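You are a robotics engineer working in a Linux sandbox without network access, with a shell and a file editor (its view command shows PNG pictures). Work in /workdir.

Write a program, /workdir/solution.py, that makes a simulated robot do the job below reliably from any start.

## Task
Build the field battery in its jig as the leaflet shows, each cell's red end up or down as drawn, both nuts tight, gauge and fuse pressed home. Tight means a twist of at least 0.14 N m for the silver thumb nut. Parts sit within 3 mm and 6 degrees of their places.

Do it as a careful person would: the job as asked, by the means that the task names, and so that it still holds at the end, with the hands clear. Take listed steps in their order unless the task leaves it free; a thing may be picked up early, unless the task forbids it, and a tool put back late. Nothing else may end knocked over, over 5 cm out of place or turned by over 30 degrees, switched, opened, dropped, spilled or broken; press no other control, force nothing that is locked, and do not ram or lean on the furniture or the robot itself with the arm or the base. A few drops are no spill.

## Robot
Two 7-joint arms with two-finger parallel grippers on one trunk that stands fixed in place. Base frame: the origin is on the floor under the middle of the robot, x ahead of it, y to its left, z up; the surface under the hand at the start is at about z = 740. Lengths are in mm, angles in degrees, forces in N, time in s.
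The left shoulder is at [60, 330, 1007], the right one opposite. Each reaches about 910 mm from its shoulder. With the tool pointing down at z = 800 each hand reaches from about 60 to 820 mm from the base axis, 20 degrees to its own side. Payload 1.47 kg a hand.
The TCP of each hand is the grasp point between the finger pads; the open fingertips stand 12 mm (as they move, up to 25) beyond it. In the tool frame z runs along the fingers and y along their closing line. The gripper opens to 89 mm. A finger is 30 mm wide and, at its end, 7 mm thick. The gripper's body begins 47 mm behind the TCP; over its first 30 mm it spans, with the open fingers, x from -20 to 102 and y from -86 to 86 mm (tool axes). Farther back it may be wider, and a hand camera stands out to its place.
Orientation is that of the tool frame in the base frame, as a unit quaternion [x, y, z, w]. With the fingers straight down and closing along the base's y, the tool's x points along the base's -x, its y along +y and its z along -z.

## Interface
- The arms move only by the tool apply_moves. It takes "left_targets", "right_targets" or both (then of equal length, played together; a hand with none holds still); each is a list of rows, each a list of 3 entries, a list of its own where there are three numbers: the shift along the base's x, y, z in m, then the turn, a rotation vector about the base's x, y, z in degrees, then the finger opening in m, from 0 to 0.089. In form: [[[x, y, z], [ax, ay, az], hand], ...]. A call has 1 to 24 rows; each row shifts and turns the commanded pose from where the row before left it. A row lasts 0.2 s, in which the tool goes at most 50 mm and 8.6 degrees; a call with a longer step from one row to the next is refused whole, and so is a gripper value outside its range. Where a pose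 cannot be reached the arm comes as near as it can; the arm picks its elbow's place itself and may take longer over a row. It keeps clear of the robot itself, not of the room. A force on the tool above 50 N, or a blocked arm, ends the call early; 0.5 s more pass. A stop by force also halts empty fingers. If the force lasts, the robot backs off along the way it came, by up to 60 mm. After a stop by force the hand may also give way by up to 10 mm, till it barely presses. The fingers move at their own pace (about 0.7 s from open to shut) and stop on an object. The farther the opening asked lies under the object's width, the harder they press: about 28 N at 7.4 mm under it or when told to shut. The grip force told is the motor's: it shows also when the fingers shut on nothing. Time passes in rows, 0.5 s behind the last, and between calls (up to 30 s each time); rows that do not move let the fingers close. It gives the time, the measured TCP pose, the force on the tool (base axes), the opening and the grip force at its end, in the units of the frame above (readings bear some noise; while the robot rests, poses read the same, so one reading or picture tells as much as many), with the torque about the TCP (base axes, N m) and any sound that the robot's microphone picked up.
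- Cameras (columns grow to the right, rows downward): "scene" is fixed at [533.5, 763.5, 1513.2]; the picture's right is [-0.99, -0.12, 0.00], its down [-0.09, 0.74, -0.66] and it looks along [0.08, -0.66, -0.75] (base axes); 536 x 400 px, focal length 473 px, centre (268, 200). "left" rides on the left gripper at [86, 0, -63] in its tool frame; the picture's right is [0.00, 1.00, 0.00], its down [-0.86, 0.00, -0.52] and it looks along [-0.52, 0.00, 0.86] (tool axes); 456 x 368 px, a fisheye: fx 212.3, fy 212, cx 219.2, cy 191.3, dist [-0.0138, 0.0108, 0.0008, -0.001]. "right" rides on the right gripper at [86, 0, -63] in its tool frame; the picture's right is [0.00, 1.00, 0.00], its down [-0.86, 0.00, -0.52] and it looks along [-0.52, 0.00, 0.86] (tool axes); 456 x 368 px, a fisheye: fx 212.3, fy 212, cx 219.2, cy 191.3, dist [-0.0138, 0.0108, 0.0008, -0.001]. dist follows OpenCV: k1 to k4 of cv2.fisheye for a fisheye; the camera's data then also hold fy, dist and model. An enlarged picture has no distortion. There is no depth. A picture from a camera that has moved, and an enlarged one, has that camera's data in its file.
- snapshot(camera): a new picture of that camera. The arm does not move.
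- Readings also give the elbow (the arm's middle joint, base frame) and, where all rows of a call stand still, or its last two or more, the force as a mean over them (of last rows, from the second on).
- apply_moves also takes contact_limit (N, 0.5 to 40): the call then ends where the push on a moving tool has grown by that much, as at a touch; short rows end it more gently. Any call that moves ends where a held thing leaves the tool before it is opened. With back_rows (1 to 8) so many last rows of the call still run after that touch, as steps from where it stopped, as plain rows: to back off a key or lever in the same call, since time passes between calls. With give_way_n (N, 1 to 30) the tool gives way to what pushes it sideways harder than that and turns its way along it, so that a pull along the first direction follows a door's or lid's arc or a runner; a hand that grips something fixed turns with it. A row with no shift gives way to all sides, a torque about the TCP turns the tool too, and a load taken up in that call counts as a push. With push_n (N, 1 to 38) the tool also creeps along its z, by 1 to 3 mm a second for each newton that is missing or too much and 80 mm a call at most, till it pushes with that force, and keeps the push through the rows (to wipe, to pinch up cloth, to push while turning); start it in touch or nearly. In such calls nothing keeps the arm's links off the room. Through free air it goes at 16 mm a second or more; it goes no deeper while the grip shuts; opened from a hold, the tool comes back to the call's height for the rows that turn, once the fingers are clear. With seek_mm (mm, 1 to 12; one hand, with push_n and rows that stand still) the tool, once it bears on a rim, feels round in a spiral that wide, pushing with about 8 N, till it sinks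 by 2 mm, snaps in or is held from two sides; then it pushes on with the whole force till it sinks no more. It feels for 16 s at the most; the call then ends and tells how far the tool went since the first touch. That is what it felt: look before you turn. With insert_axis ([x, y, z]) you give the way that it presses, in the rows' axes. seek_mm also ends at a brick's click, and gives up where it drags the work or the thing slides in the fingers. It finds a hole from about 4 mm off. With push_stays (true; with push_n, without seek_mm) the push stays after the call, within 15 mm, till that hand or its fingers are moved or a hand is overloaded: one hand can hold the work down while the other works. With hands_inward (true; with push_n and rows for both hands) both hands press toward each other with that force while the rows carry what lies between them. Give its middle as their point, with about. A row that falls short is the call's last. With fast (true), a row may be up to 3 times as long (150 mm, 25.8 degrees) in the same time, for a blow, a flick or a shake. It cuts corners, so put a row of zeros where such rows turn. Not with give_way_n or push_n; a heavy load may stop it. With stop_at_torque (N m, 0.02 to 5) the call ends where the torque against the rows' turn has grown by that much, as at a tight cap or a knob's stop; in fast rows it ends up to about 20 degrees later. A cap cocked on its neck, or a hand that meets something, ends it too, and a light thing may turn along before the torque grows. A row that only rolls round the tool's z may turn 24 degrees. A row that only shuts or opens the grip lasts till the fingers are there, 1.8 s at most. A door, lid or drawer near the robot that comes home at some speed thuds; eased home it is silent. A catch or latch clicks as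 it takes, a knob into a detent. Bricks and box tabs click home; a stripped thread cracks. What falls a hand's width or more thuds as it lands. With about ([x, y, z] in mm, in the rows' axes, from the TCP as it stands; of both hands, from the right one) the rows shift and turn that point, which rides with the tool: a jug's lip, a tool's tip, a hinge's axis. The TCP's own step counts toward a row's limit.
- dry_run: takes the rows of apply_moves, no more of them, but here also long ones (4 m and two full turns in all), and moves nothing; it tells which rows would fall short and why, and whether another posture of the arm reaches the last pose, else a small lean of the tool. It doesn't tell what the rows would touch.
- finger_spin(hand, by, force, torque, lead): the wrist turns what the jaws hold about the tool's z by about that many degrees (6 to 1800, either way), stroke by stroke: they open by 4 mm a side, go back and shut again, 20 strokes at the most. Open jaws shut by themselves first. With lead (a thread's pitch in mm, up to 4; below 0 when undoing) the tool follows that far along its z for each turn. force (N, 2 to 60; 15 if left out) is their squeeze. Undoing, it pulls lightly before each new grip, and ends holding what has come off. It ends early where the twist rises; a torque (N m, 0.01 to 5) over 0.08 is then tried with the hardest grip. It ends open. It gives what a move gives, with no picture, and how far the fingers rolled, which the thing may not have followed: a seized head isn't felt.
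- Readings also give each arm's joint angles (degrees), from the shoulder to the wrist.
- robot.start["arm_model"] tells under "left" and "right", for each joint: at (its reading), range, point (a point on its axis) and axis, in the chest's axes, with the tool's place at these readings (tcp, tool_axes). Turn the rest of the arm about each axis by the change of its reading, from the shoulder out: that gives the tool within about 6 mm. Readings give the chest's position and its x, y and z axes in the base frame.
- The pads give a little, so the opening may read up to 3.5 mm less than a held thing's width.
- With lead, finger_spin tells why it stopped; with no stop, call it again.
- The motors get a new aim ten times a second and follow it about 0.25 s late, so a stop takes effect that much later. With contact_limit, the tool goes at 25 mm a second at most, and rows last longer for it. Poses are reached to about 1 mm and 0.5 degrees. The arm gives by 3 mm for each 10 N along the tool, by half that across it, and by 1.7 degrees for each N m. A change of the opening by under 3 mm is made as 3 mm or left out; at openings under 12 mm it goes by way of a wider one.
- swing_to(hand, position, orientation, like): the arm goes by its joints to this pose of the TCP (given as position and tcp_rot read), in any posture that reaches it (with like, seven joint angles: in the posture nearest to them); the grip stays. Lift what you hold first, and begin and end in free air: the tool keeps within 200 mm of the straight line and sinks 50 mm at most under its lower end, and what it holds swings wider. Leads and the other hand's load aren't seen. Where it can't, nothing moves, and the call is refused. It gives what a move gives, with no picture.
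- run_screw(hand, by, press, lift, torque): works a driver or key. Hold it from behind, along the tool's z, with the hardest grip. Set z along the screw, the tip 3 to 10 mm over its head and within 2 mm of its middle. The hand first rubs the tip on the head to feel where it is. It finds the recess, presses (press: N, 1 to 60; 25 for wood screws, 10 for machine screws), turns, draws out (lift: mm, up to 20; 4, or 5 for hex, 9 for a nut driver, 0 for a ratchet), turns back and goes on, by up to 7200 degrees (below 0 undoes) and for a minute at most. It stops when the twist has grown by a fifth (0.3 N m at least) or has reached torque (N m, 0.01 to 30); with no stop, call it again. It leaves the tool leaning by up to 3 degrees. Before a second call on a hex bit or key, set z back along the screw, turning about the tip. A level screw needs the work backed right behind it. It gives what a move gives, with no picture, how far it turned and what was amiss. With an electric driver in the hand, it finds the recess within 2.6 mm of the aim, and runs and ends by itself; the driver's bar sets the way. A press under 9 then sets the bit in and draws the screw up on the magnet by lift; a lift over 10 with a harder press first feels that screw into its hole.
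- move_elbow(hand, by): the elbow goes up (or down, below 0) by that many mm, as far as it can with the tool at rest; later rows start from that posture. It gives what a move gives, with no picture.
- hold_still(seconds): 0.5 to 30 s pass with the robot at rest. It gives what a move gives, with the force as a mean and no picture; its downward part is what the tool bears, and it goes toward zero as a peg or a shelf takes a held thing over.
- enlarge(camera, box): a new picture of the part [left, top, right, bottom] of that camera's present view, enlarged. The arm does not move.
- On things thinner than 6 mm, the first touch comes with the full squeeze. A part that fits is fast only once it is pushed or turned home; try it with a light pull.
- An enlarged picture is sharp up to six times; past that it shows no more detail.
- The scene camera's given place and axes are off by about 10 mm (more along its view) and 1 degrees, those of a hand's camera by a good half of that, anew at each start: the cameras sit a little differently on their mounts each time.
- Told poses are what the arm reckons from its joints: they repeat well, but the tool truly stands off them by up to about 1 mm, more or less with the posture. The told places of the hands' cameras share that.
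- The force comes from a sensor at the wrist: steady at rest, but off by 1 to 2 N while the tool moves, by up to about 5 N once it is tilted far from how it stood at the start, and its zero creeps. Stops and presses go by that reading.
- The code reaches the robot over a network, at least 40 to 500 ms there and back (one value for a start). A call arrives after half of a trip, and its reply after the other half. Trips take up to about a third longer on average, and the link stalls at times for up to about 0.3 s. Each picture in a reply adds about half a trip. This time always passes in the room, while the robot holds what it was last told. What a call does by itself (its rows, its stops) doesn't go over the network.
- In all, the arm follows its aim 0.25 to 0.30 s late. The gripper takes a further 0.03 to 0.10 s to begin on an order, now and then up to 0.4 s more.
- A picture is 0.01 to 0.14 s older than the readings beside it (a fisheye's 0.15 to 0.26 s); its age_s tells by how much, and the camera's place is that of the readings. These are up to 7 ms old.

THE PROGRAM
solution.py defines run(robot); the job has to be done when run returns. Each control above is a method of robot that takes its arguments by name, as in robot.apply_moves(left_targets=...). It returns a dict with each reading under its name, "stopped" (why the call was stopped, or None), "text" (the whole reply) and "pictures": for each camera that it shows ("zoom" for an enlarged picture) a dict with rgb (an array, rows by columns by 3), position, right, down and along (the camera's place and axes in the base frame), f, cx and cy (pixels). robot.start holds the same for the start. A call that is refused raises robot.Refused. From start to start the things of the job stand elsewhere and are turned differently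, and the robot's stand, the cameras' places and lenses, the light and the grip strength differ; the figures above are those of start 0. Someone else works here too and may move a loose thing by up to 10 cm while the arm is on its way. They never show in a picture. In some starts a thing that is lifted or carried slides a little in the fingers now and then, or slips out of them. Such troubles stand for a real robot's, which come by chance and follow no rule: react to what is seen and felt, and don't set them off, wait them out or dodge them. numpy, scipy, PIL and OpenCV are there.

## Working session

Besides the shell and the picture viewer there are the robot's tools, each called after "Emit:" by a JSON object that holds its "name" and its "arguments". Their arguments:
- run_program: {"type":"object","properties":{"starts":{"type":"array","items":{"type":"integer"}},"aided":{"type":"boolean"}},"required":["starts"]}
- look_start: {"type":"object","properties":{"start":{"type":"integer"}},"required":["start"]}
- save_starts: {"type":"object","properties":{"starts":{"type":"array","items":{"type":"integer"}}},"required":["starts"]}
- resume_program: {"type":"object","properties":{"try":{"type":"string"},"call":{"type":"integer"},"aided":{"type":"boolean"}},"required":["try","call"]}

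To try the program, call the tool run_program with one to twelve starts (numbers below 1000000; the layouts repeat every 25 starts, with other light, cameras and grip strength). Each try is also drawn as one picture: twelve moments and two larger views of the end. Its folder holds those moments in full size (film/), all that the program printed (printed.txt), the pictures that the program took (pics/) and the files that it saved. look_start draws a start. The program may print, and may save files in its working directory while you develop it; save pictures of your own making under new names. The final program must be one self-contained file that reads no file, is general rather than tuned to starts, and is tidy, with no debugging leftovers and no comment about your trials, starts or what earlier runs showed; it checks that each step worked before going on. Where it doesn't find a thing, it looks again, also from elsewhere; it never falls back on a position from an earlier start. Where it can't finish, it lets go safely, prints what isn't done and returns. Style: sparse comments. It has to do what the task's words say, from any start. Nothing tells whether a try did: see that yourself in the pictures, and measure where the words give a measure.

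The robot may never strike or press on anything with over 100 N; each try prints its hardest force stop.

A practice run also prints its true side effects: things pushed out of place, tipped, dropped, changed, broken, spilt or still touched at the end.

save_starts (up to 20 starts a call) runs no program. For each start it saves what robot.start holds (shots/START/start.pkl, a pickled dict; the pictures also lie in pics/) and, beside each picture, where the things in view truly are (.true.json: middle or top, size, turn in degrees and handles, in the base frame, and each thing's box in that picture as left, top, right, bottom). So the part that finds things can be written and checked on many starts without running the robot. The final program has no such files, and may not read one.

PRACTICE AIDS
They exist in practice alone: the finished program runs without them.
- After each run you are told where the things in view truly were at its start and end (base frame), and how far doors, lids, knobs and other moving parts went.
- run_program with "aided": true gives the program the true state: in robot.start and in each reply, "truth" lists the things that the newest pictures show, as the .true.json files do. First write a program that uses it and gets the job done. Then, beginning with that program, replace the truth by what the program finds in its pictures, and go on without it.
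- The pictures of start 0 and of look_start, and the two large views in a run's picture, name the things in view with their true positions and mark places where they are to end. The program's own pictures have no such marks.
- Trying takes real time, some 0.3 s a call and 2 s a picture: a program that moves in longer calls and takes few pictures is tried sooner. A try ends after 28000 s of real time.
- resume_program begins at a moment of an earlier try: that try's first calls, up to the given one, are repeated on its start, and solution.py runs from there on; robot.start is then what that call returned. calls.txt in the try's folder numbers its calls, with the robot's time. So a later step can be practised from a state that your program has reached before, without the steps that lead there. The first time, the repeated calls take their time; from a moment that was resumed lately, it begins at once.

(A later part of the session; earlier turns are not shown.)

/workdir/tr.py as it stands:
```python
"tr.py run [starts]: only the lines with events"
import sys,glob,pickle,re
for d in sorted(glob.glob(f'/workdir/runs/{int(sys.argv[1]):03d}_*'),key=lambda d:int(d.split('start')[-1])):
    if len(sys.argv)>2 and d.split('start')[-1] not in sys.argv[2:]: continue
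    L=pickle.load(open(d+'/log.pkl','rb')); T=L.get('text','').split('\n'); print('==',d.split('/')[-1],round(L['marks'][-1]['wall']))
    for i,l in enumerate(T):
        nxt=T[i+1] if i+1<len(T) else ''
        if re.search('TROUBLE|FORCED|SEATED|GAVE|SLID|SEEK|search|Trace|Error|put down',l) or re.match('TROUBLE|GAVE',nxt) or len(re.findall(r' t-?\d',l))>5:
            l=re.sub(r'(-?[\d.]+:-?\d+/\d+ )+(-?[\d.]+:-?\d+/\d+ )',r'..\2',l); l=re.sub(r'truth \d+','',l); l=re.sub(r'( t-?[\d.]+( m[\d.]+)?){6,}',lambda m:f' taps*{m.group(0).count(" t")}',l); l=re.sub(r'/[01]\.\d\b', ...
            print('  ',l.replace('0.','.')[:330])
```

```bash
cd /workdir; ls; wc -l src/*.py; python tr.py 31 71 76 2>&1 | cut -c1-220 | tail -80
```

```text
an.py
both.sh
dev.py
drops.py
ds.py
geofit.py
hook.py
lib0.py
mk.sh
mont.py
pics
probe.py
probe2.py
probe3.py
resume.py
runs
shots
show.py
solution.py
src
start0
sub.py
t.py
t1.py
t10.py
t11.py
t12.py
t13.py
t14.py
t15.py
t16.py
t17.py
t18.py
t19.py
t2.py
t20.py
t21.py
t22.py
t23.py
t24.py
t25.py
t26.py
t27.py
t28.py
t29.py
t3.py
t30.py
t31.py
t32.py
t33.py
t34.py
t35.py
t36.py
t37.py
t38.py
t39.py
t4.py
t40.py
t41.py
t5.py
t6.py
t7.py
t8.py
t9.py
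tab.py
tr.py
tx.py
v
   80 src/a_geom.py
  208 src/b_view.py
  203 src/c_parts.py
  242 src/d_arm.py
  372 src/e_find.py
  204 src/f_plan.py
  229 src/g_bench.py
  184 src/h_hand.py
  113 src/i_nuts.py
  291 src/j_job.py
 2126 total
   pick cell left 2.4 tilt 30 @135 s.93 r.28 s.84 s.76 s.78 
   TROUBLE the cell slipped out of the fingers @148 cel2.14 astray [1.32 1.03 1.03] (False, [-304.0, -165.0, 9.0]) 
   pick cell left 2.4 tilt 30 @152 s.94 r.35 s.82 s.83 s.76 
   TROUBLE the cell slipped out of the fingers @166 astray [1.29 1.29 1.28] (True, [-11.0, 1.0, 28.0]) 
   pick cell right 8.5 tilt 19 @174 s.95 s.91 s.94 s.86 put down m.81 end 1.0 
   pick cell left 6.0 tilt 60 @222 s.94 r.30 s.94 s.92 s.75 m.90 a.61 m.92 a.82 in -1.5 SEEK [-.9  .2 -1.3] end -1.4 s.91 r-.03 
   pick cell left 4.0 tilt 15 @274 s.93 r.52 s.79 s.84 s.89 m.68 a.86 m.84 a.81 in -1.9 SEEK [ 1.9  .2 -.2] end .0 s.96 r.64 
   pick cell left 5.2 tilt 20 @302 s.90 r.33 s.88 s.83 s.85 put down m.71 SLID .85 [ .2  .  -.2] [-.  . -.] end -.2 
   pick frame left 6.0 tilt 40 @396 NOSWING s.95 s.81 s.80 s.80 REFUSED NOSWING 
   TROUBLE the left hand does not get to its place @415 put down m.96 end -.5 
   pick frame left 6.0 tilt 40 @422 s.98 s.47 s.55 s.67 REFUSED REFUSED REFUSED REFUSED REFUSED REFUSED NOSWING 
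   TROUBLE the left hand does not get to its place @445 put down m.92 end -.3 
   pick frame left 6.0 tilt 40 @452 s.52 s.58 s.67 s.66 m.94 a.85 t.1 t-.1 end 13.0 NOSWING m.95 a.83 t-.1 t.3 end 13.7 m.94 a.83 t.2 t.1 end 14.4 
   TROUBLE the frame does not go into its place @498 put down m.93 end .1 
   pick frame left 6.0 tilt 40 @506 s.52 s.59 s.66 s.65 m.94 a.86 t-.1 t.2 end 13.2 m.94 a.84 t.0 t-.3 end 13.4 m.94 a.84 t.2 t-.3 end 14.1 
   TROUBLE the frame does not go into its place @548 put down m.92 end -.3 
   pick frame left 6.0 tilt 40 @556 s.53 s.59 s.66 s.67 m.93 a.85 t.0 t-.1 end 13.6 m.93 a.83 t.2 t-.2 end 14.2 m.93 a.81 t-.3 t-.1 end 2.0 s.72 
   pick black block right 5.3 tilt 10 @652 s.97 s.96 s.95 s.87 m.42 SLID .89 [-.6 -.   2.2] [-.  .  .] a.65 m.91 a.67 in -3.6 end -.1 s.80 
   pick gauge right 3.7 tilt 0 @1020 s.94 r1.15 
   TROUBLE the gauge cannot be reached @1027 astray [.86 .84 .8 ] (True, [124.0, 23.0, 29.0]) 
   search @1032 astray [.86 .81 .79] (True, [117.0, 6.0, 64.0]) astray [] None astray [.6  .57 .57] (True, [148.0, 36.0, 19.0]) 
   search @1080 fus1.58 astray [.84 .81 .81] (True, [141.0, 3.0, 23.0]) astray [] None astray [.6  .6  .56] (True, [146.0, 38.0, 19.0]) 
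   TROUBLE there is no way to bring a gauge to its place @1128 
   search @1128 astray [.96 .96 .84] (True, [118.0, 8.0, 62.0]) astray [] None astray [.63 .57 .55] (True, [146.0, 38.0, 19.0]) 
   search @1176 fus1.57 astray [.98 .92 .78] (True, [138.0, 28.0, 16.0]) astray [] None astray [.62 .59 .56] (True, [146.0, 38.0, 2.0]) 
   TROUBLE there is no way to bring a gauge to its place @1224 
   search @1224 astray [.88 .88 .86] (True, [116.0, 4.0, 74.0]) astray [] None astray [.59 .59 .55] (True, [148.0, 38.0, 23.0]) 
   search @1272 fus1.55 astray [.95 .82 .8 ] (True, [135.0, 26.0, 2.0]) astray [] None astray [.59 .58 .56] (True, [144.0, 37.0, 26.0]) 
   TROUBLE there is no way to bring a gauge to its place @1320 
   search @1320 astray [.98 .98 .87] (True, [118.0, 1.0, 62.0]) astray [] None astray [.59 .57 .57] (True, [15.0, 38.0, 2.0]) 
   search @1368 fus1.57 astray [.94 .94 .8 ] (True, [117.0, 1.0, 63.0]) astray [] None astray [.6  .6  .59] (True, [148.0, 35.0, 17.0]) 
   TROUBLE there is no way to bring a gauge to its place @1416 
   search @1416 astray [.85 .8  .8 ] (True, [142.0, 32.0, 22.0]) astray [] None astray [.62 .58 .57] (True, [151.0, 34.0, 18.0]) 
   search @1464 fus1.60 astray [.95 .87 .85] (True, [131.0, 3.0, 14.0]) astray [] None astray [.59 .59 .57] (True, [15.0, 36.0, 36.0]) 
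   TROUBLE there is no way to bring a gauge to its place @1512 
   search @1512 astray [.91 .86 .82] (True, [119.0, 8.0, 62.0]) astray [] None astray [.62 .59 .59] (True, [15.0, 37.0, 21.0]) 
   search @1560 fus1.59 astray [.97 .85 .82] (True, [137.0, 29.0, 17.0]) astray [] None astray [.62 .61 .61] (True, [141.0, 31.0, 4.0]) 
   TROUBLE there is no way to bring a gauge to its place @1608 
   search @1608 astray [.84 .82 .8 ] (True, [118.0, 8.0, 61.0]) astray [] None astray [.62 .6  .59] (True, [151.0, 34.0, 18.0]) 
   search @1656 fus1.56 astray [.87 .86 .85] (True, [117.0, 7.0, 63.0]) astray [] None astray [.62 .62 .58] (True, [149.0, 31.0, 41.0]) 
   TROUBLE there is no way to bring a gauge to its place @1704 
   search @1704 astray [.87 .79 .79] (True, [144.0, 31.0, 22.0]) astray [] None astray [.6  .59 .56] (True, [141.0, 31.0, 42.0]) 
   search @1752 fus1.60 astray [.9  .84 .83] (True, [119.0, 8.0, 61.0]) astray [] None astray [.61 .58 .58] (True, [15.0, 38.0, 2.0]) 
   TROUBLE there is no way to bring a gauge to its place @1800 
   search @1800 astray [.91 .91 .85] (True, [119.0, 7.0, 62.0]) astray [] None astray [.59 .56 .55] (True, [141.0, 36.0, 25.0]) 
   search @1848 fus1.57 astray [.91 .89 .84] (True, [119.0, 7.0, 62.0]) astray [] None astray [.62 .55 .54] (True, [152.0, 33.0, 18.0]) 
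   TROUBLE there is no way to bring a gauge to its place @1896 
   search @1896 astray [.91 .78 .77] (True, [119.0, 9.0, 6.0]) astray [] None astray [.65 .62 .61] (True, [138.0, 4.0, 16.0]) 
   search @1944 fus1.58 astray [.89 .89 .83] (True, [117.0, 1.0, 64.0]) astray [] None astray [.6  .58 .54] (True, [15.0, 33.0, 18.0]) 
   TROUBLE there is no way to bring a gauge to its place @1992 
   search @1992 astray [.9  .84 .79] (True, [119.0, 8.0, 61.0]) astray [] None astray [.61 .59 .58] (True, [155.0, 25.0, 46.0]) 
   search @2040 fus1.55 astray [.86 .83 .8 ] (True, [131.0, 21.0, 52.0]) astray [] None astray [.57 .57 .56] (True, [141.0, 32.0, 4.0]) 
   TROUBLE there is no way to bring a gauge to its place @2088 
   GAVE UP there is no way to bring a gauge to its place @2088 
== 031_start76 4960
   pick cell left 2.2 tilt 0 @75 s.95 r.35 s.97 s.91 s.88 m.92 a.96 m.87 a.91 in -.8 SEEK [ .5  2.  -.4] end -.2 s.97 r.32 
   pick red block left 4.6 tilt 0 @319 s.96 s.91 s.96 s.82 m.50 SLID .89 [.3 .  .9] [-. -.  .] a.79 m.88 a.73 in -4.2 end .3 s.96 
   pick nut left 1.8 tilt 0 @413 s.91 s.68 s.63 s.72 m.93 a.78 m.94 a.78 in -2.0 SEEK [-.8  .4 -2.6] end -2.6 s.65 
   pick nut left 1.9 tilt 0 @437 s.93 s.67 s.66 s.73 
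   TROUBLE the nut slipped out of the fingers @451 nut2.22 nut1.67 astray [1.39 1.16 1.16] (False, [-183.0, -51.0, 6.0]) 
   pick nut left 2.2 tilt 0 @455 s.77 s.59 s.65 s.53 m.74 a.74 m.70 a.71 in -4.0 end -4.8 m.74 a.75 m.68 a.74 in -4.2 end -4.7 m.75 a.73 m.62 a.70 in -4.7 end -4.2 
   TROUBLE the nut does not go into its place @494 put down m.78 end .2 
   pick nut left 1.9 tilt 0 @502 s.69 s.58 s.56 s.51 m.89 a.75 m.84 a.72 in .0 SEEK [ 2.7 -1.2 -5.6] end -5.3 m.70 SLID .87 [ .1  .  -.4] [ .  . -.] a.75 m.91 a.70 in .2 SEEK [ 3.  -1.4 -5.2] end -5.1 m.89 a.75 m.89 a.68
   TROUBLE the nut does not go into its place @544 put down m.94 end .1 
   pick nut left 1.9 tilt 0 @552 s.73 s.56 s.54 s.45 m.80 a.75 m.86 a.69 in -4.3 end -4.7 m.84 a.75 m.86 a.72 in -4.4 end -4.8 m.54 SLID .83 [-.2  .  -1.5] [-.  . -.] a.73 m.86 a.70 in -3.9 end -3.8 s.41 
   TROUBLE the nut does not show in its place @593 nut1.64 astray [1.08 .93 .92] (True, [86.0, -.0, 102.0]) 
   pick nut left 2.8 tilt 0 @598 s.54 s.54 s.49 s.45 
   TROUBLE the nut was missed by the fingers @610 nut1.33 astray [1.17 1.17 1.13] (True, [86.0, 1.0, 10.0]) 
   pick nut left 4.1 tilt 1 @615 s.61 s.53 s.56 s.47 put down m.76 end -.1 
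   pick nut left 1.9 tilt 0 @635 s.78 s.57 s.56 s.53 m.89 a.76 m.87 a.79 in -4.2 end -4.7 m.86 a.76 m.90 a.74 in -4.1 end -4.8 m.91 a.77 m.86 a.72 in -4.3 end -4.8 
   TROUBLE the nut does not go into its place @674 put down m.91 end -.1 
   pick nut left 1.9 tilt 0 @682 s.73 s.59 s.49 s.55 m.85 a.76 m.88 a.78 in -1.4 SEEK [-1.1  .  -5.6] end -5.5 m.87 a.76 m.91 a.72 in -3.5 end -4.5 m.84 a.77 m.85 a.73 in -3.6 end -5.2 
   TROUBLE the nut does not go into its place @722 put down m.87 end -.7 
   pick nut left 1.9 tilt 0 @730 s.77 s.54 s.50 s.49 m.81 a.75 m.88 a.68 in -3.9 end -4.6 m.63 SLID .85 [-.2  .  -2.5] [-. -. -.] a.78 m.86 a.68 in -3.8 end -2.2 s.56 
   nut left 0 160 @992 s.28 
   TROUBLE a nut is not on its stud @994 
   nut left 0 160 @994 s.25 
   TROUBLE a nut is not on its stud @996 
   nut left 0 160 @996 s.26 
   GAVE UP a nut is not on its stud @998 
```

```bash
cd /workdir; cat src/a_geom.py src/b_view.py src/c_parts.py
```

```text
from contextlib import suppress
from copy import copy
from functools import cache, cached_property, partial
from itertools import cycle

import cv2
import numpy as np
from scipy.spatial.transform import Rotation

X, Y, Z = np.eye(3)


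# ---------------------------------------------------------------- geometry

def rot(v):
    return Rotation.from_rotvec(np.radians(v)).as_matrix()


def rotvec(R):
    return np.degrees(Rotation.from_matrix(R).as_rotvec())


def unit(v):
    v = np.asarray(v, float)
    return v / np.maximum(np.linalg.norm(v, axis=-1, keepdims=True), 1e-9)


def norm(v):
    return float(np.linalg.norm(v))


def wrap(angle, period=360):
    return (angle + period / 2) % period - period / 2


def azimuth(v):
    return float(np.degrees(np.arctan2(v[1], v[0])))


def between(a, b):
    return float(np.degrees(np.arccos(np.clip(unit(a) @ unit(b), -1, 1))))


class Pose:
    def __init__(self, p=(0, 0, 0), R=None):
        self.p = np.array(p, float)
        self.R = np.eye(3) if R is None else np.array(R, float)

    def __matmul__(self, other):
        if isinstance(other, Pose):
            return Pose(self.p + self.R @ other.p, self.R @ other.R)
        return np.asarray(other, float) @ self.R.T + self.p

    @property
    def inv(self):
        return Pose(-self.R.T @ self.p, self.R.T)

    @property
    def yaw(self):
        return azimuth(self.R[:, 0])

    def shifted(self, d):
        return Pose(self.p + d, self.R)

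    def nudged(self, v):
        """Moved by six numbers (mm, degrees) in its own axes."""
        return self @ Pose(v[:3], rot(v[3:6]))

    def __repr__(self):
        return f"{np.round(self.p, 1).tolist()} {np.round(rotvec(self.R), 1).tolist()}"


def flat(x, y, z, yaw=0.0):
    return Pose([x, y, z], rot([0, 0, yaw]))


def tool(p, yaw=0.0, tilt=0.0):
    """Fingers down, camera on the side `yaw`; tilt swings the fingers toward the camera's side."""
    return Pose(p, rot([0, 0, yaw]) @ rot([0, -tilt, 0]) @ np.diag([1.0, -1, -1]))


# ---------------------------------------------------------------- pictures

HUES = {"red": (0, 11, 0.5), "orange": (21, 8, 0.55), "yellow": (49, 9, 0.5), "green": (130, 24, 0.22),
        "teal": (175, 16, 0.3), "blue": (220, 16, 0.3), "pink": (347, 10, 0.22)}


class View:
    """A picture, the pose of its camera, and the fingers that hide a part of it."""

    def __init__(self, pic, pose, fingers):
        self.rgb, self.pose, self.fingers = pic["rgb"], pose, fingers
        self.f = np.array([pic["f"], pic.get("fy", pic["f"])], float)
        self.c = np.array([pic["cx"], pic["cy"]], float) - 0.5
        self.dist = pic["dist"] if pic.get("model") == "fisheye" else None
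        self.grey = np.full(3, 110.0)

    @cached_property
    def tone(self):
        return cv2.GaussianBlur(np.log(self.rgb.astype(np.float32) + 25), (0, 0), 0.7)

    @cached_property
    def colours(self):
        """How well each pixel fits each colour (0 to 1), judged against the table's grey."""
        rgb = cv2.GaussianBlur(self.rgb.astype(np.float32), (0, 0), 0.8) / self.grey.astype(np.float32)
        hue, sat, val = cv2.split(cv2.cvtColor(rgb, cv2.COLOR_RGB2HSV))

        def above(x, a, b):
            return np.clip((x - a) / (b - a), 0, 1).astype(np.float32)

        maps = {name: above(abs(wrap(hue - h)), spread + 4, spread - 2) * above(sat, s - 0.06, s + 0.06) * above(val, 0.12, 0.22)
                for name, (h, spread, s) in HUES.items()}
        maps["cell"] = np.maximum(maps["red"], maps["teal"])
        maps["grey"] = above(sat, 0.3, 0.15)
        maps["black"] = above(val, 1.3, 0.4) * above(sat * val, 0.25, 0.15)
        maps["bright"] = above(val, 1.0, 1.5) * above(sat, 0.35, 0.2)
        return maps

    def bend(self, th):
        return 1 + sum(k * th ** (2 * i + 2) for i, k in enumerate(self.dist))

    def project(self, points):
        q = self.pose.inv @ points
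        if self.dist is None:
            return self.c + self.f * q[..., :2] / np.maximum(q[..., 2:], 1e-3)
        r = np.maximum(np.linalg.norm(q[..., :2], axis=-1, keepdims=True), 1e-9)
        th = np.arctan2(r, q[..., 2:])
        return self.c + self.f * q[..., :2] * th * self.bend(th) / r

    def inside(self, uv, margin=2):
        h, w = self.rgb.shape[:2]
        return np.all((uv >= margin) & (uv <= np.array([w, h]) - 1 - margin), -1)

    def unhidden(self, points, covers=()):
        eye, free = self.pose.p, np.ones(len(points), bool)
        for cover in [*covers, *self.fingers]:
            if free.any():
                back = cover.pose.inv
                free[free] = ~cover.kind.shape.hides(back @ points[free], back @ eye)
        return free

    def uncovered(self, covers):
        """A map that is 0 where the covers or the fingers fill the picture."""
        free = np.ones(self.rgb.shape[:2], np.uint8)
        for cover in [*covers, *self.fingers]:
            for solid in cover.kind.shape.solids:
                points = cover.pose @ solid
                points = points[(self.pose.inv @ points)[:, 2] > 15]
                if len(points) > 2:
                    cv2.fillConvexPoly(free, cv2.convexHull(self.project(points).clip(-9999, 9999).astype(np.int32)), 0)
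        return free

    def sample(self, image, uv):
        uv = np.asarray(uv, np.float32)
        n = uv.size // 2
        grid = np.resize(uv.reshape(-1, 2), (n // 1024 + 1, 1024, 2))
        out = cv2.remap(image, grid, None, cv2.INTER_LINEAR, borderMode=cv2.BORDER_REPLICATE)
        return out.reshape((-1,) + image.shape[2:])[:n].reshape(uv.shape[:-1] + image.shape[2:])


class Shape:
    """Edges to look for, and the boxes and upright tubes that hide them."""

    def __init__(self, step=2.0):
        self.step = step
        self.points, self.tangents = np.zeros((0, 3)), np.zeros((0, 3))
        self.boxes, self.tubes, self.barrels = [], [], []

    def add(self, points, tangents):
        self.points = np.r_[self.points, points]
        self.tangents = np.r_[self.tangents, np.broadcast_to(tangents, np.shape(points))]
        return self

    def line(self, a, b):
        a, b = np.array(a, float), np.array(b, float)
        n = max(1, int(norm(b - a) / self.step))
        return self.add(a + (b - a) * ((np.arange(n) + 0.9) / (n + 0.8))[:, None], unit(b - a))

    def rect(self, x, y, z, lx, ly):
        c = [[x + i * lx / 2, y + j * ly / 2, z] for i, j in ((1, 1), (-1, 1), (-1, -1), (1, -1))]
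        for k in range(4):
            self.line(c[k - 1], c[k])
        return self

    def circle(self, x, y, z, r):
        n = max(12, int(2 * np.pi * r / self.step))
        a = np.arange(n) * 2 * np.pi / n
        return self.add(np.c_[x + r * np.cos(a), y + r * np.sin(a), z + 0 * a], np.c_[-np.sin(a), np.cos(a), 0 * a])

    def solid(self, x, y, lx, ly, z0, z1):
        self.boxes.append(([x - lx / 2, y - ly / 2, z0], [x + lx / 2, y + ly / 2, z1]))
        return self

    def box(self, x, y, lx, ly, z0, z1, foot=True):
        self.rect(x, y, z1, lx, ly).solid(x, y, lx, ly, z0, z1)
        if foot:
            self.rect(x, y, z0, lx, ly)
        for i in (-0.5, 0.5):
            for j in (-0.5, 0.5):
                self.line([x + i * lx, y + j * ly, z0], [x + i * lx, y + j * ly, z1])
        return self

    def tube(self, x, y, r, z0, z1, bore=0.0, sides=True):
        self.tubes.append((x, y, r, z0, z1, bore))
        if sides:
            self.barrels.append((x, y, r, z0, z1))
        return self

    def edges(self, eye):
        """Edge points and tangents, with the outlines of round parts as seen from `eye`."""
        P, T = [self.points], [self.tangents]
        for x, y, r, z0, z1 in self.barrels:
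            d = eye[:2] - [x, y]
            n = max(1, int((z1 - z0) / self.step))
            z = z0 + (z1 - z0) * (np.arange(n) + 0.9) / (n + 0.8)
            for sign in (-1, 1):
                a = np.arctan2(d[1], d[0]) + sign * np.arccos(min(1.0, r / max(norm(d), 1e-6)))
                P.append(np.c_[x + r * np.cos(a) + 0 * z, y + r * np.sin(a) + 0 * z, z])
                T.append(np.tile(Z, (n, 1)))
        return np.concatenate(P), np.concatenate(T)

    @cached_property
    def solids(self):
        """Points spread over each solid part."""
        def span(a, b):
            return np.linspace(a, b, int((b - a) / max(5.0, 1.5 * self.step)) + 2)

        parts = [np.stack(np.meshgrid(*map(span, lo, hi)), -1).reshape(-1, 3) for lo, hi in self.boxes]
        for x, y, r, z0, z1, _ in self.tubes:
            a, z = np.meshgrid(np.arange(16) * np.pi / 8, span(z0, z1))
            parts.append(np.stack([x + r * np.cos(a), y + r * np.sin(a), z], -1).reshape(-1, 3))
        return parts

    def hides(self, P, eye, shrink=0.15):
        d = eye - P
        d = np.where(abs(d) < 1e-6, 1e-6, d)
        hidden = np.zeros(len(P), bool)
        for lo, hi in self.boxes:
            a, b = (np.array(lo) + shrink - P) / d, (np.array(hi) - shrink - P) / d
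            hidden |= np.minimum(a, b).max(1).clip(0) < np.maximum(a, b).min(1).clip(None, 1)
        for x, y, r, z0, z1, bore in self.tubes:
            a, b = (z0 + shrink - P[:, 2]) / d[:, 2], (z1 - shrink - P[:, 2]) / d[:, 2]
            t0, t1 = np.minimum(a, b).clip(0), np.maximum(a, b).clip(None, 1)
            o, e = P[:, :2] - [x, y], d[:, :2]
            tn = np.clip(-(o * e).sum(1) / (e * e).sum(1), t0, np.maximum(t0, t1))
            near, r0, r1 = (np.linalg.norm(o + e * t[:, None], axis=1) for t in (tn, t0, t1))
            hidden |= (t0 < t1) & (near < r - shrink) & (np.maximum(r0, r1) > bore + shrink * (bore > 0))
        return hidden


def visible_edges(view, thing, covers=()):
    """The thing's edge points that the view can see, with their pixels and picture normals."""
    cam, shape, pose = view.pose, thing.kind.shape, thing.pose
    eye = pose.inv @ cam.p
    P, T = shape.edges(eye)
    world = pose @ P
    uv = view.project(world)
    along = view.project(pose @ (P + 0.1 * T)) - uv
    length = np.linalg.norm(along, axis=1)
    depth = (cam.inv @ world)[:, 2]
    ok = view.inside(uv, 3) & (depth > 20) & (length > 0.012 * view.f[0] / np.linalg.norm(world - cam.p, axis=1))
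    ok[ok] = ~shape.hides(P[ok], eye)
    ok[ok] = view.unhidden(world[ok], [c for c in covers if c is not thing])
    along = unit(along[ok])
    return P[ok], uv[ok], np.c_[-along[:, 1], along[:, 0]]


def edge_profile(view, uv, normal, reach):
    """Edge strength along each normal, in half pixels from -reach to reach."""
    s = np.arange(-2 * reach - 2, 2 * reach + 3) / 2
    side = np.c_[normal[:, 1], -normal[:, 0]]
    line = uv[:, None] + normal[:, None] * s[:, None]
    tone = sum(view.sample(view.tone, line + k * side[:, None]) for k in (-1.5, 0, 1.5)) / 3
    return s[1:-1], np.linalg.norm(tone[:, 2:] - tone[:, :-2], axis=-1)


def match_edges(view, uv, normal, reach, least=0.02):
    """Offset of the likeliest edge from each pixel, and a weight (0 where there is none)."""
    s, g = edge_profile(view, uv, normal, reach)
    mid = g[:, 1:-1]
    peak = (mid >= g[:, :-2]) & (mid > g[:, 2:]) & (mid > least)
    merit = np.where(peak, np.sqrt(mid) * np.exp(-0.5 * (s[1:-1] / (0.6 * reach)) ** 2), 0)
    k, i = merit.argmax(1), np.arange(len(uv))
    a, b, c = g[i, k], g[i, k + 1], g[i, k + 2]
    offset = s[k + 1] + 0.25 * (a - c) / np.minimum(a - 2 * b + c, -1e-6)
    found = merit[i, k] > 0
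    return np.where(found, offset, 0), np.where(found, np.minimum(1, b / 0.1), 0)


# ---------------------------------------------------------------- the parts

TABLE = 740.0
STUD = 86.0
CUPS = [(36.0 * i, 31.0 * j) for i in (-1.5, -0.5, 0.5, 1.5) for j in (0.5, -0.5)]
UPRIGHT, OVERTURNED = np.eye(3), rot([180, 0, 0])
ON_SIDE, ON_END = rot([90, 0, 0]), rot([0, 90, 0])


class Kind:
    """A part in its own axes: z up and from 0, as it sits in the battery (a cell with its red end up)."""

    def __init__(self, name, shape, size, colour=None, turns=2, marks=(), rests=(UPRIGHT,), patch=None, falls=()):
        self.name, self.shape, self.size, self.colour = name, shape, np.array(size, float), colour
        self.turns, self.marks, self.rests, self.falls = turns, marks, rests, falls
        self.middle = Z * size[2] / 2
        self.patch = np.array(patch or (self.middle, size), float)
        self.low, self.high = (np.array([f(s, 0) for s in shape.solids]) for f in (np.min, np.max))
        self.cloud = np.concatenate(shape.solids)

    def resting(self, rest, x, y, yaw, level=TABLE):
        R = rot([0, 0, yaw]) @ rest
        return Pose(np.array([x, y, level + abs(R[2]) @ self.size / 2]) - R @ self.middle, R)

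    @cached_property
    def core(self):
        """Points spread through the coloured patch."""
        return self.patch[0] + 0.8 * self.patch[1] * np.random.default_rng(0).uniform(-0.5, 0.5, (60, 3))

    def likenesses(self):
        return [flat(0, 0, 0, 360 * i / self.turns) for i in range(self.turns)]


def jig_kind():
    s = Shape().rect(0, 0, 7.1, 199, 61).rect(0, 0, 7.1, 226, 84).solid(0, 0, 226, 84, 0, 7)
    for x, y in CUPS:
        s.circle(x, y, 21, 13.1).circle(x, y, 21, 9.35).circle(x, y, 8.3, 6.25).tube(x, y, 13.1, 8, 21, 9.35, False)
    for x in (-STUD, STUD):
        s.tube(x, 0, 6.85, 8, 59).circle(x, 0, 59, 6.85).tube(x, 0, 2.45, 59, 108).circle(x, 0, 108, 2.0)
    s.solid(-87, -20, 20, 18, 7, 20)
    return Kind("jig", s, (226, 84, 21), marks=[((-86, -20, 20), "yellow")])


def cell_kind():
    s = Shape(1.5).tube(0, 0, 9.05, 0.5, 64.1)
    for z, r in ((0, 7.1), (0.6, 9.08), (52.5, 9.05), (64, 9.1), (64.75, 4.45), (65, 3.1)):
        s.circle(0, 0, z, r)
    marks = []
    for d in (X, Y, -X, -Y):
        marks += [(6.7 * d + 64.1 * Z, "red"), (9.1 * d + 58 * Z, "red"), (3 * d - 0.1 * Z, "grey")]
        marks += [(9.1 * d + z * Z, "teal") for z in (8, 25, 42)]
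    return Kind("cell", s, (18, 18, 65), "cell", 24, marks, (UPRIGHT, OVERTURNED, ON_END))


def frame_kind():
    s = Shape().solid(0, 0, 158, 58, 0, 6)
    for x, y in CUPS:
        s.circle(x, y, 13.2, 13.2).circle(x, y, 13.2, 9.6)
    for x in (-STUD, STUD):
        s.circle(x, 0, 13.2, 2.7).circle(x, 0, 13.2, 8.4).tube(x, 0, 8.4, 0, 13.2, 2.7, False)
    for x, size in ((-54, 27), (54, 27), (0, 63)):
        s.rect(x, 0, 17.2, size, 58).rect(x, 0, 17.2, size - 3, 55)
        for j in (-1, 1):
            s.solid(x, j * 28.25, size, 1.5, 0, 17.2).solid(x + j * (size / 2 - 0.75), 0, 1.5, 58, 0, 17.2)
    return Kind("frame", s, (160, 58, 17.2), "orange", marks=[((x, 0, 13.2), "orange") for x in (-91.5, 91.5)])


def block_kind(colour, length):
    s, size = Shape(1.5).box(0, 0, length + 0.1, 52.1, 0.3, 13.8), (length, 52, 14)
    marks = [((x, y, 14), colour) for x in (-7, 7) for y in (-16, 16)] + [((0, y, 14), "bright") for y in (-3, 3) if length < 30]
    if colour == "black":
        return Kind("black block", s, size, "bright", 2, marks, patch=((0, 0, 14), (10, 5, 0)))
    return Kind(colour + " block", s, size, colour, 2, marks)


def lid_kind():
    s = Shape().box(0, 0, 196, 44, 0, 9.1).box(-36, 0, 18, 5.6, 9.1, 17).rect(-36, 0, 17, 16, 3.2)
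    for j in (-1, 1):
        s.circle(j * STUD, 0, 9.1, 2.8).box(22, 8 * j, 26.5, 5.3, 9.1, 17.3).rect(22, 8 * j, 17.3, 23.8, 3)
    marks = [((x, y, 17.2), "red") for x in (-42, -36, -30) for y in (-2, 2)]
    return Kind("lid", s, (196, 44, 9.1), "red", 1, marks, patch=((-36, 0, 13), (19, 9, 8)))


def nut_kind():
    s = Shape(1.0).tube(0, 0, 10.7, 0, 12, 2.8)
    for z in (0, 12):
        s.circle(0, 0, z, 10.7).add(*Shape(0.3).circle(0, 0, z, 2.8).edges(Z))
    return Kind("nut", s, (21.4, 21.4, 12), "bright", 24, [((0, 0, z), "black") for z in (0, 12)], falls=(ON_END,))


def gauge_kind():
    s = Shape(1.0).box(0, 0, 39.7, 25.3, 5.7, 18).rect(-5, 0, 18.2, 24.2, 12.2).circle(14.1, 0, 19, 3.03)
    s.solid(0, 8, 22, 2, 0, 6).solid(0, -8, 22, 2, 0, 6)
    return Kind("gauge", s, (40, 26, 18), "green", 1, [((14.1, 0, 19), "bright")], falls=(ON_SIDE, ON_SIDE.T))


def fuse_kind():
    s = Shape(1.0).box(0, 0, 18.8, 4.5, 6.5, 19.4)
    for x in (-4.6, 4.6):
        s.solid(x, 0, 5.4, 0.8, 0, 6.5).line([x - 2.7, 0, 0], [x + 2.7, 0, 0])
        s.line([x - 2.7, 0, 0], [x - 2.7, 0, 6.5]).line([x + 2.7, 0, 0], [x + 2.7, 0, 6.5])
    marks = [((x, y, z), "yellow") for x in (-6, 6) for y in (-3, 3) for z in (10, 17)]
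    marks += [((x, y, 2), "grey") for x in (-4.7, 4.7) for y in (-0.5, 0.5)]
    return Kind("fuse", s, (19, 6, 20), "yellow", 2, marks, (ON_SIDE,), ((0, 0, 13), (19, 6, 13)))


def rack_kind():
    s = Shape().box(0, 0, 83, 155, 0, 6)
    for x in (-24, 24):
        for y in (-60, -20, 20, 60):
            s.circle(x, y, 21, 13).circle(x, y, 21, 10.5).tube(x, y, 13, 6, 21, 10.5, False)
    return Kind("rack", s, (83, 155, 6), "bright")


def tray_kind():
    s = Shape().box(0, 0, 60, 100, 0, 4).box(0, 25, 33, 29, 4, 12).box(0, -29, 25, 13, 4, 12)
    return Kind("tray", s, (60, 100, 4), "pink", 1)


JIG, CELL, FRAME, LID, NUT = jig_kind(), cell_kind(), frame_kind(), lid_kind(), nut_kind()
RED, BLUE, BLACK = block_kind("red", 23), block_kind("blue", 59), block_kind("black", 23)
GAUGE, FUSE, RACK, TRAY = gauge_kind(), fuse_kind(), rack_kind(), tray_kind()
LEAFLET = Kind("leaflet", Shape(8.0).box(0, 1, 420, 2, 0, 297), (420, 2, 297))
COUNTS = {FRAME: 1, LID: 1, BLUE: 1, RED: 1, GAUGE: 1, FUSE: 1, CELL: 8, BLACK: 1, NUT: 2}


class Thing:
    """`propped` if it has come to rest on or against other things; `vouched` if a second look has borne it out."""

    def __init__(self, kind, pose, propped=False):
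        self.kind, self.pose, self.propped, self.vouched = kind, pose, propped, False

    @property
    def middle(self):
        return self.pose @ self.kind.middle

    @property
    def extent(self):
        return abs(self.pose.R) @ self.kind.size

    @property
    def levelled(self):
        """Its pose, turned about its middle so that the axis nearest to the vertical stands upright."""
        up = self.pose.R[:, abs(self.pose.R[2]).argmax()]
        up = up * np.sign(up[2])
        return Pose(self.middle, rot(unit(np.cross(up, Z)) * between(up, Z))) @ Pose(-self.middle) @ self.pose

    @property
    def cloud(self):
        return self.pose @ self.kind.cloud

    @property
    def top(self):
        return self.middle[2] + self.extent[2] / 2

    @property
    def bottom(self):
        k = self.kind
        return self.pose.p[2] + np.minimum(k.low * self.pose.R[2], k.high * self.pose.R[2]).sum(1).min()

    def holds(self, points):
        """Which of the points lie inside it."""
        p = self.pose.inv @ points
        return self.kind.shape.hides(p, p + 0.01, 0.5)

    def gap(self, points, far=25.0):
        """Distance from this thing's boxes to the nearest of the points."""
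        low, high, p = self.kind.low, self.kind.high, self.pose.inv @ points
        p = p[np.all((p > low.min(0) - far) & (p < high.max(0) + far), 1), None]
        return min(far, np.sqrt((np.maximum(low - p, p - high).clip(0) ** 2).sum(-1).min(initial=far ** 2)))


def tip_depth(opening):
    """How far the fingertips stand beyond the TCP."""
    return np.sqrt(3600 - (opening / 2 - 7) ** 2) - 35


@cache
def hand_kind(opening, whole=True):
    """The gripper (if whole, with its camera and the wrist) as boxes in the tool's axes."""
    s, w, t = Shape(5.0), opening / 2, tip_depth(opening)
    for j in (-1, 1):
        s.solid(0, j * (w + 3.5), 32, 7, t - 40, t).solid(0, j * (w + 10), 18, 7, t - 46, t - 6)
        s.solid(0, j * (w + 13), 28, 14, t - 56, t - 38).solid(0, j * (w + 24), 28, 22, t - 64, t - 47)
        s.solid(0, j * (w + 32), 28, 28, t - 84, t - 57)
    s.solid(0, 0, 52, 104, -70, -44)
    if whole:
        s.solid(0, 0, 74, 108, -150, -70).solid(-44, 0, 28, 60, -120, -80).solid(0, 0, 92, 92, -290, -150)
        s.solid(94, 0, 40, 44, -92, -58).solid(60, 0, 60, 24, -135, -85)
    return Kind("hand", s, (0, 0, 0))


def fingers_kind(opening):
    """The edges of the fingertips that the hand's camera sees."""
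    s, w, t = Shape(1.0), opening / 2, tip_depth(opening)
    for j in (-1, 1):
        s.solid(0, j * (w + 4), 28, 5, t - 38, t - 3)
        s.line([-14.5, j * w, t - 6], [-14.5, j * w, t - 35]).line([-11, j * w, t - 1.4], [13, j * w, t - 1.4])
        s.line([15.9, j * (w + 7), t - 3], [15.9, j * (w + 7), t - 15])
        for z in (t - 2.45, t - 39.8):
            s.line([15.9, j * (w + 3), z], [15.9, j * (w + 6.4), z])
    return Kind("fingers", s, (0, 0, 0))
```

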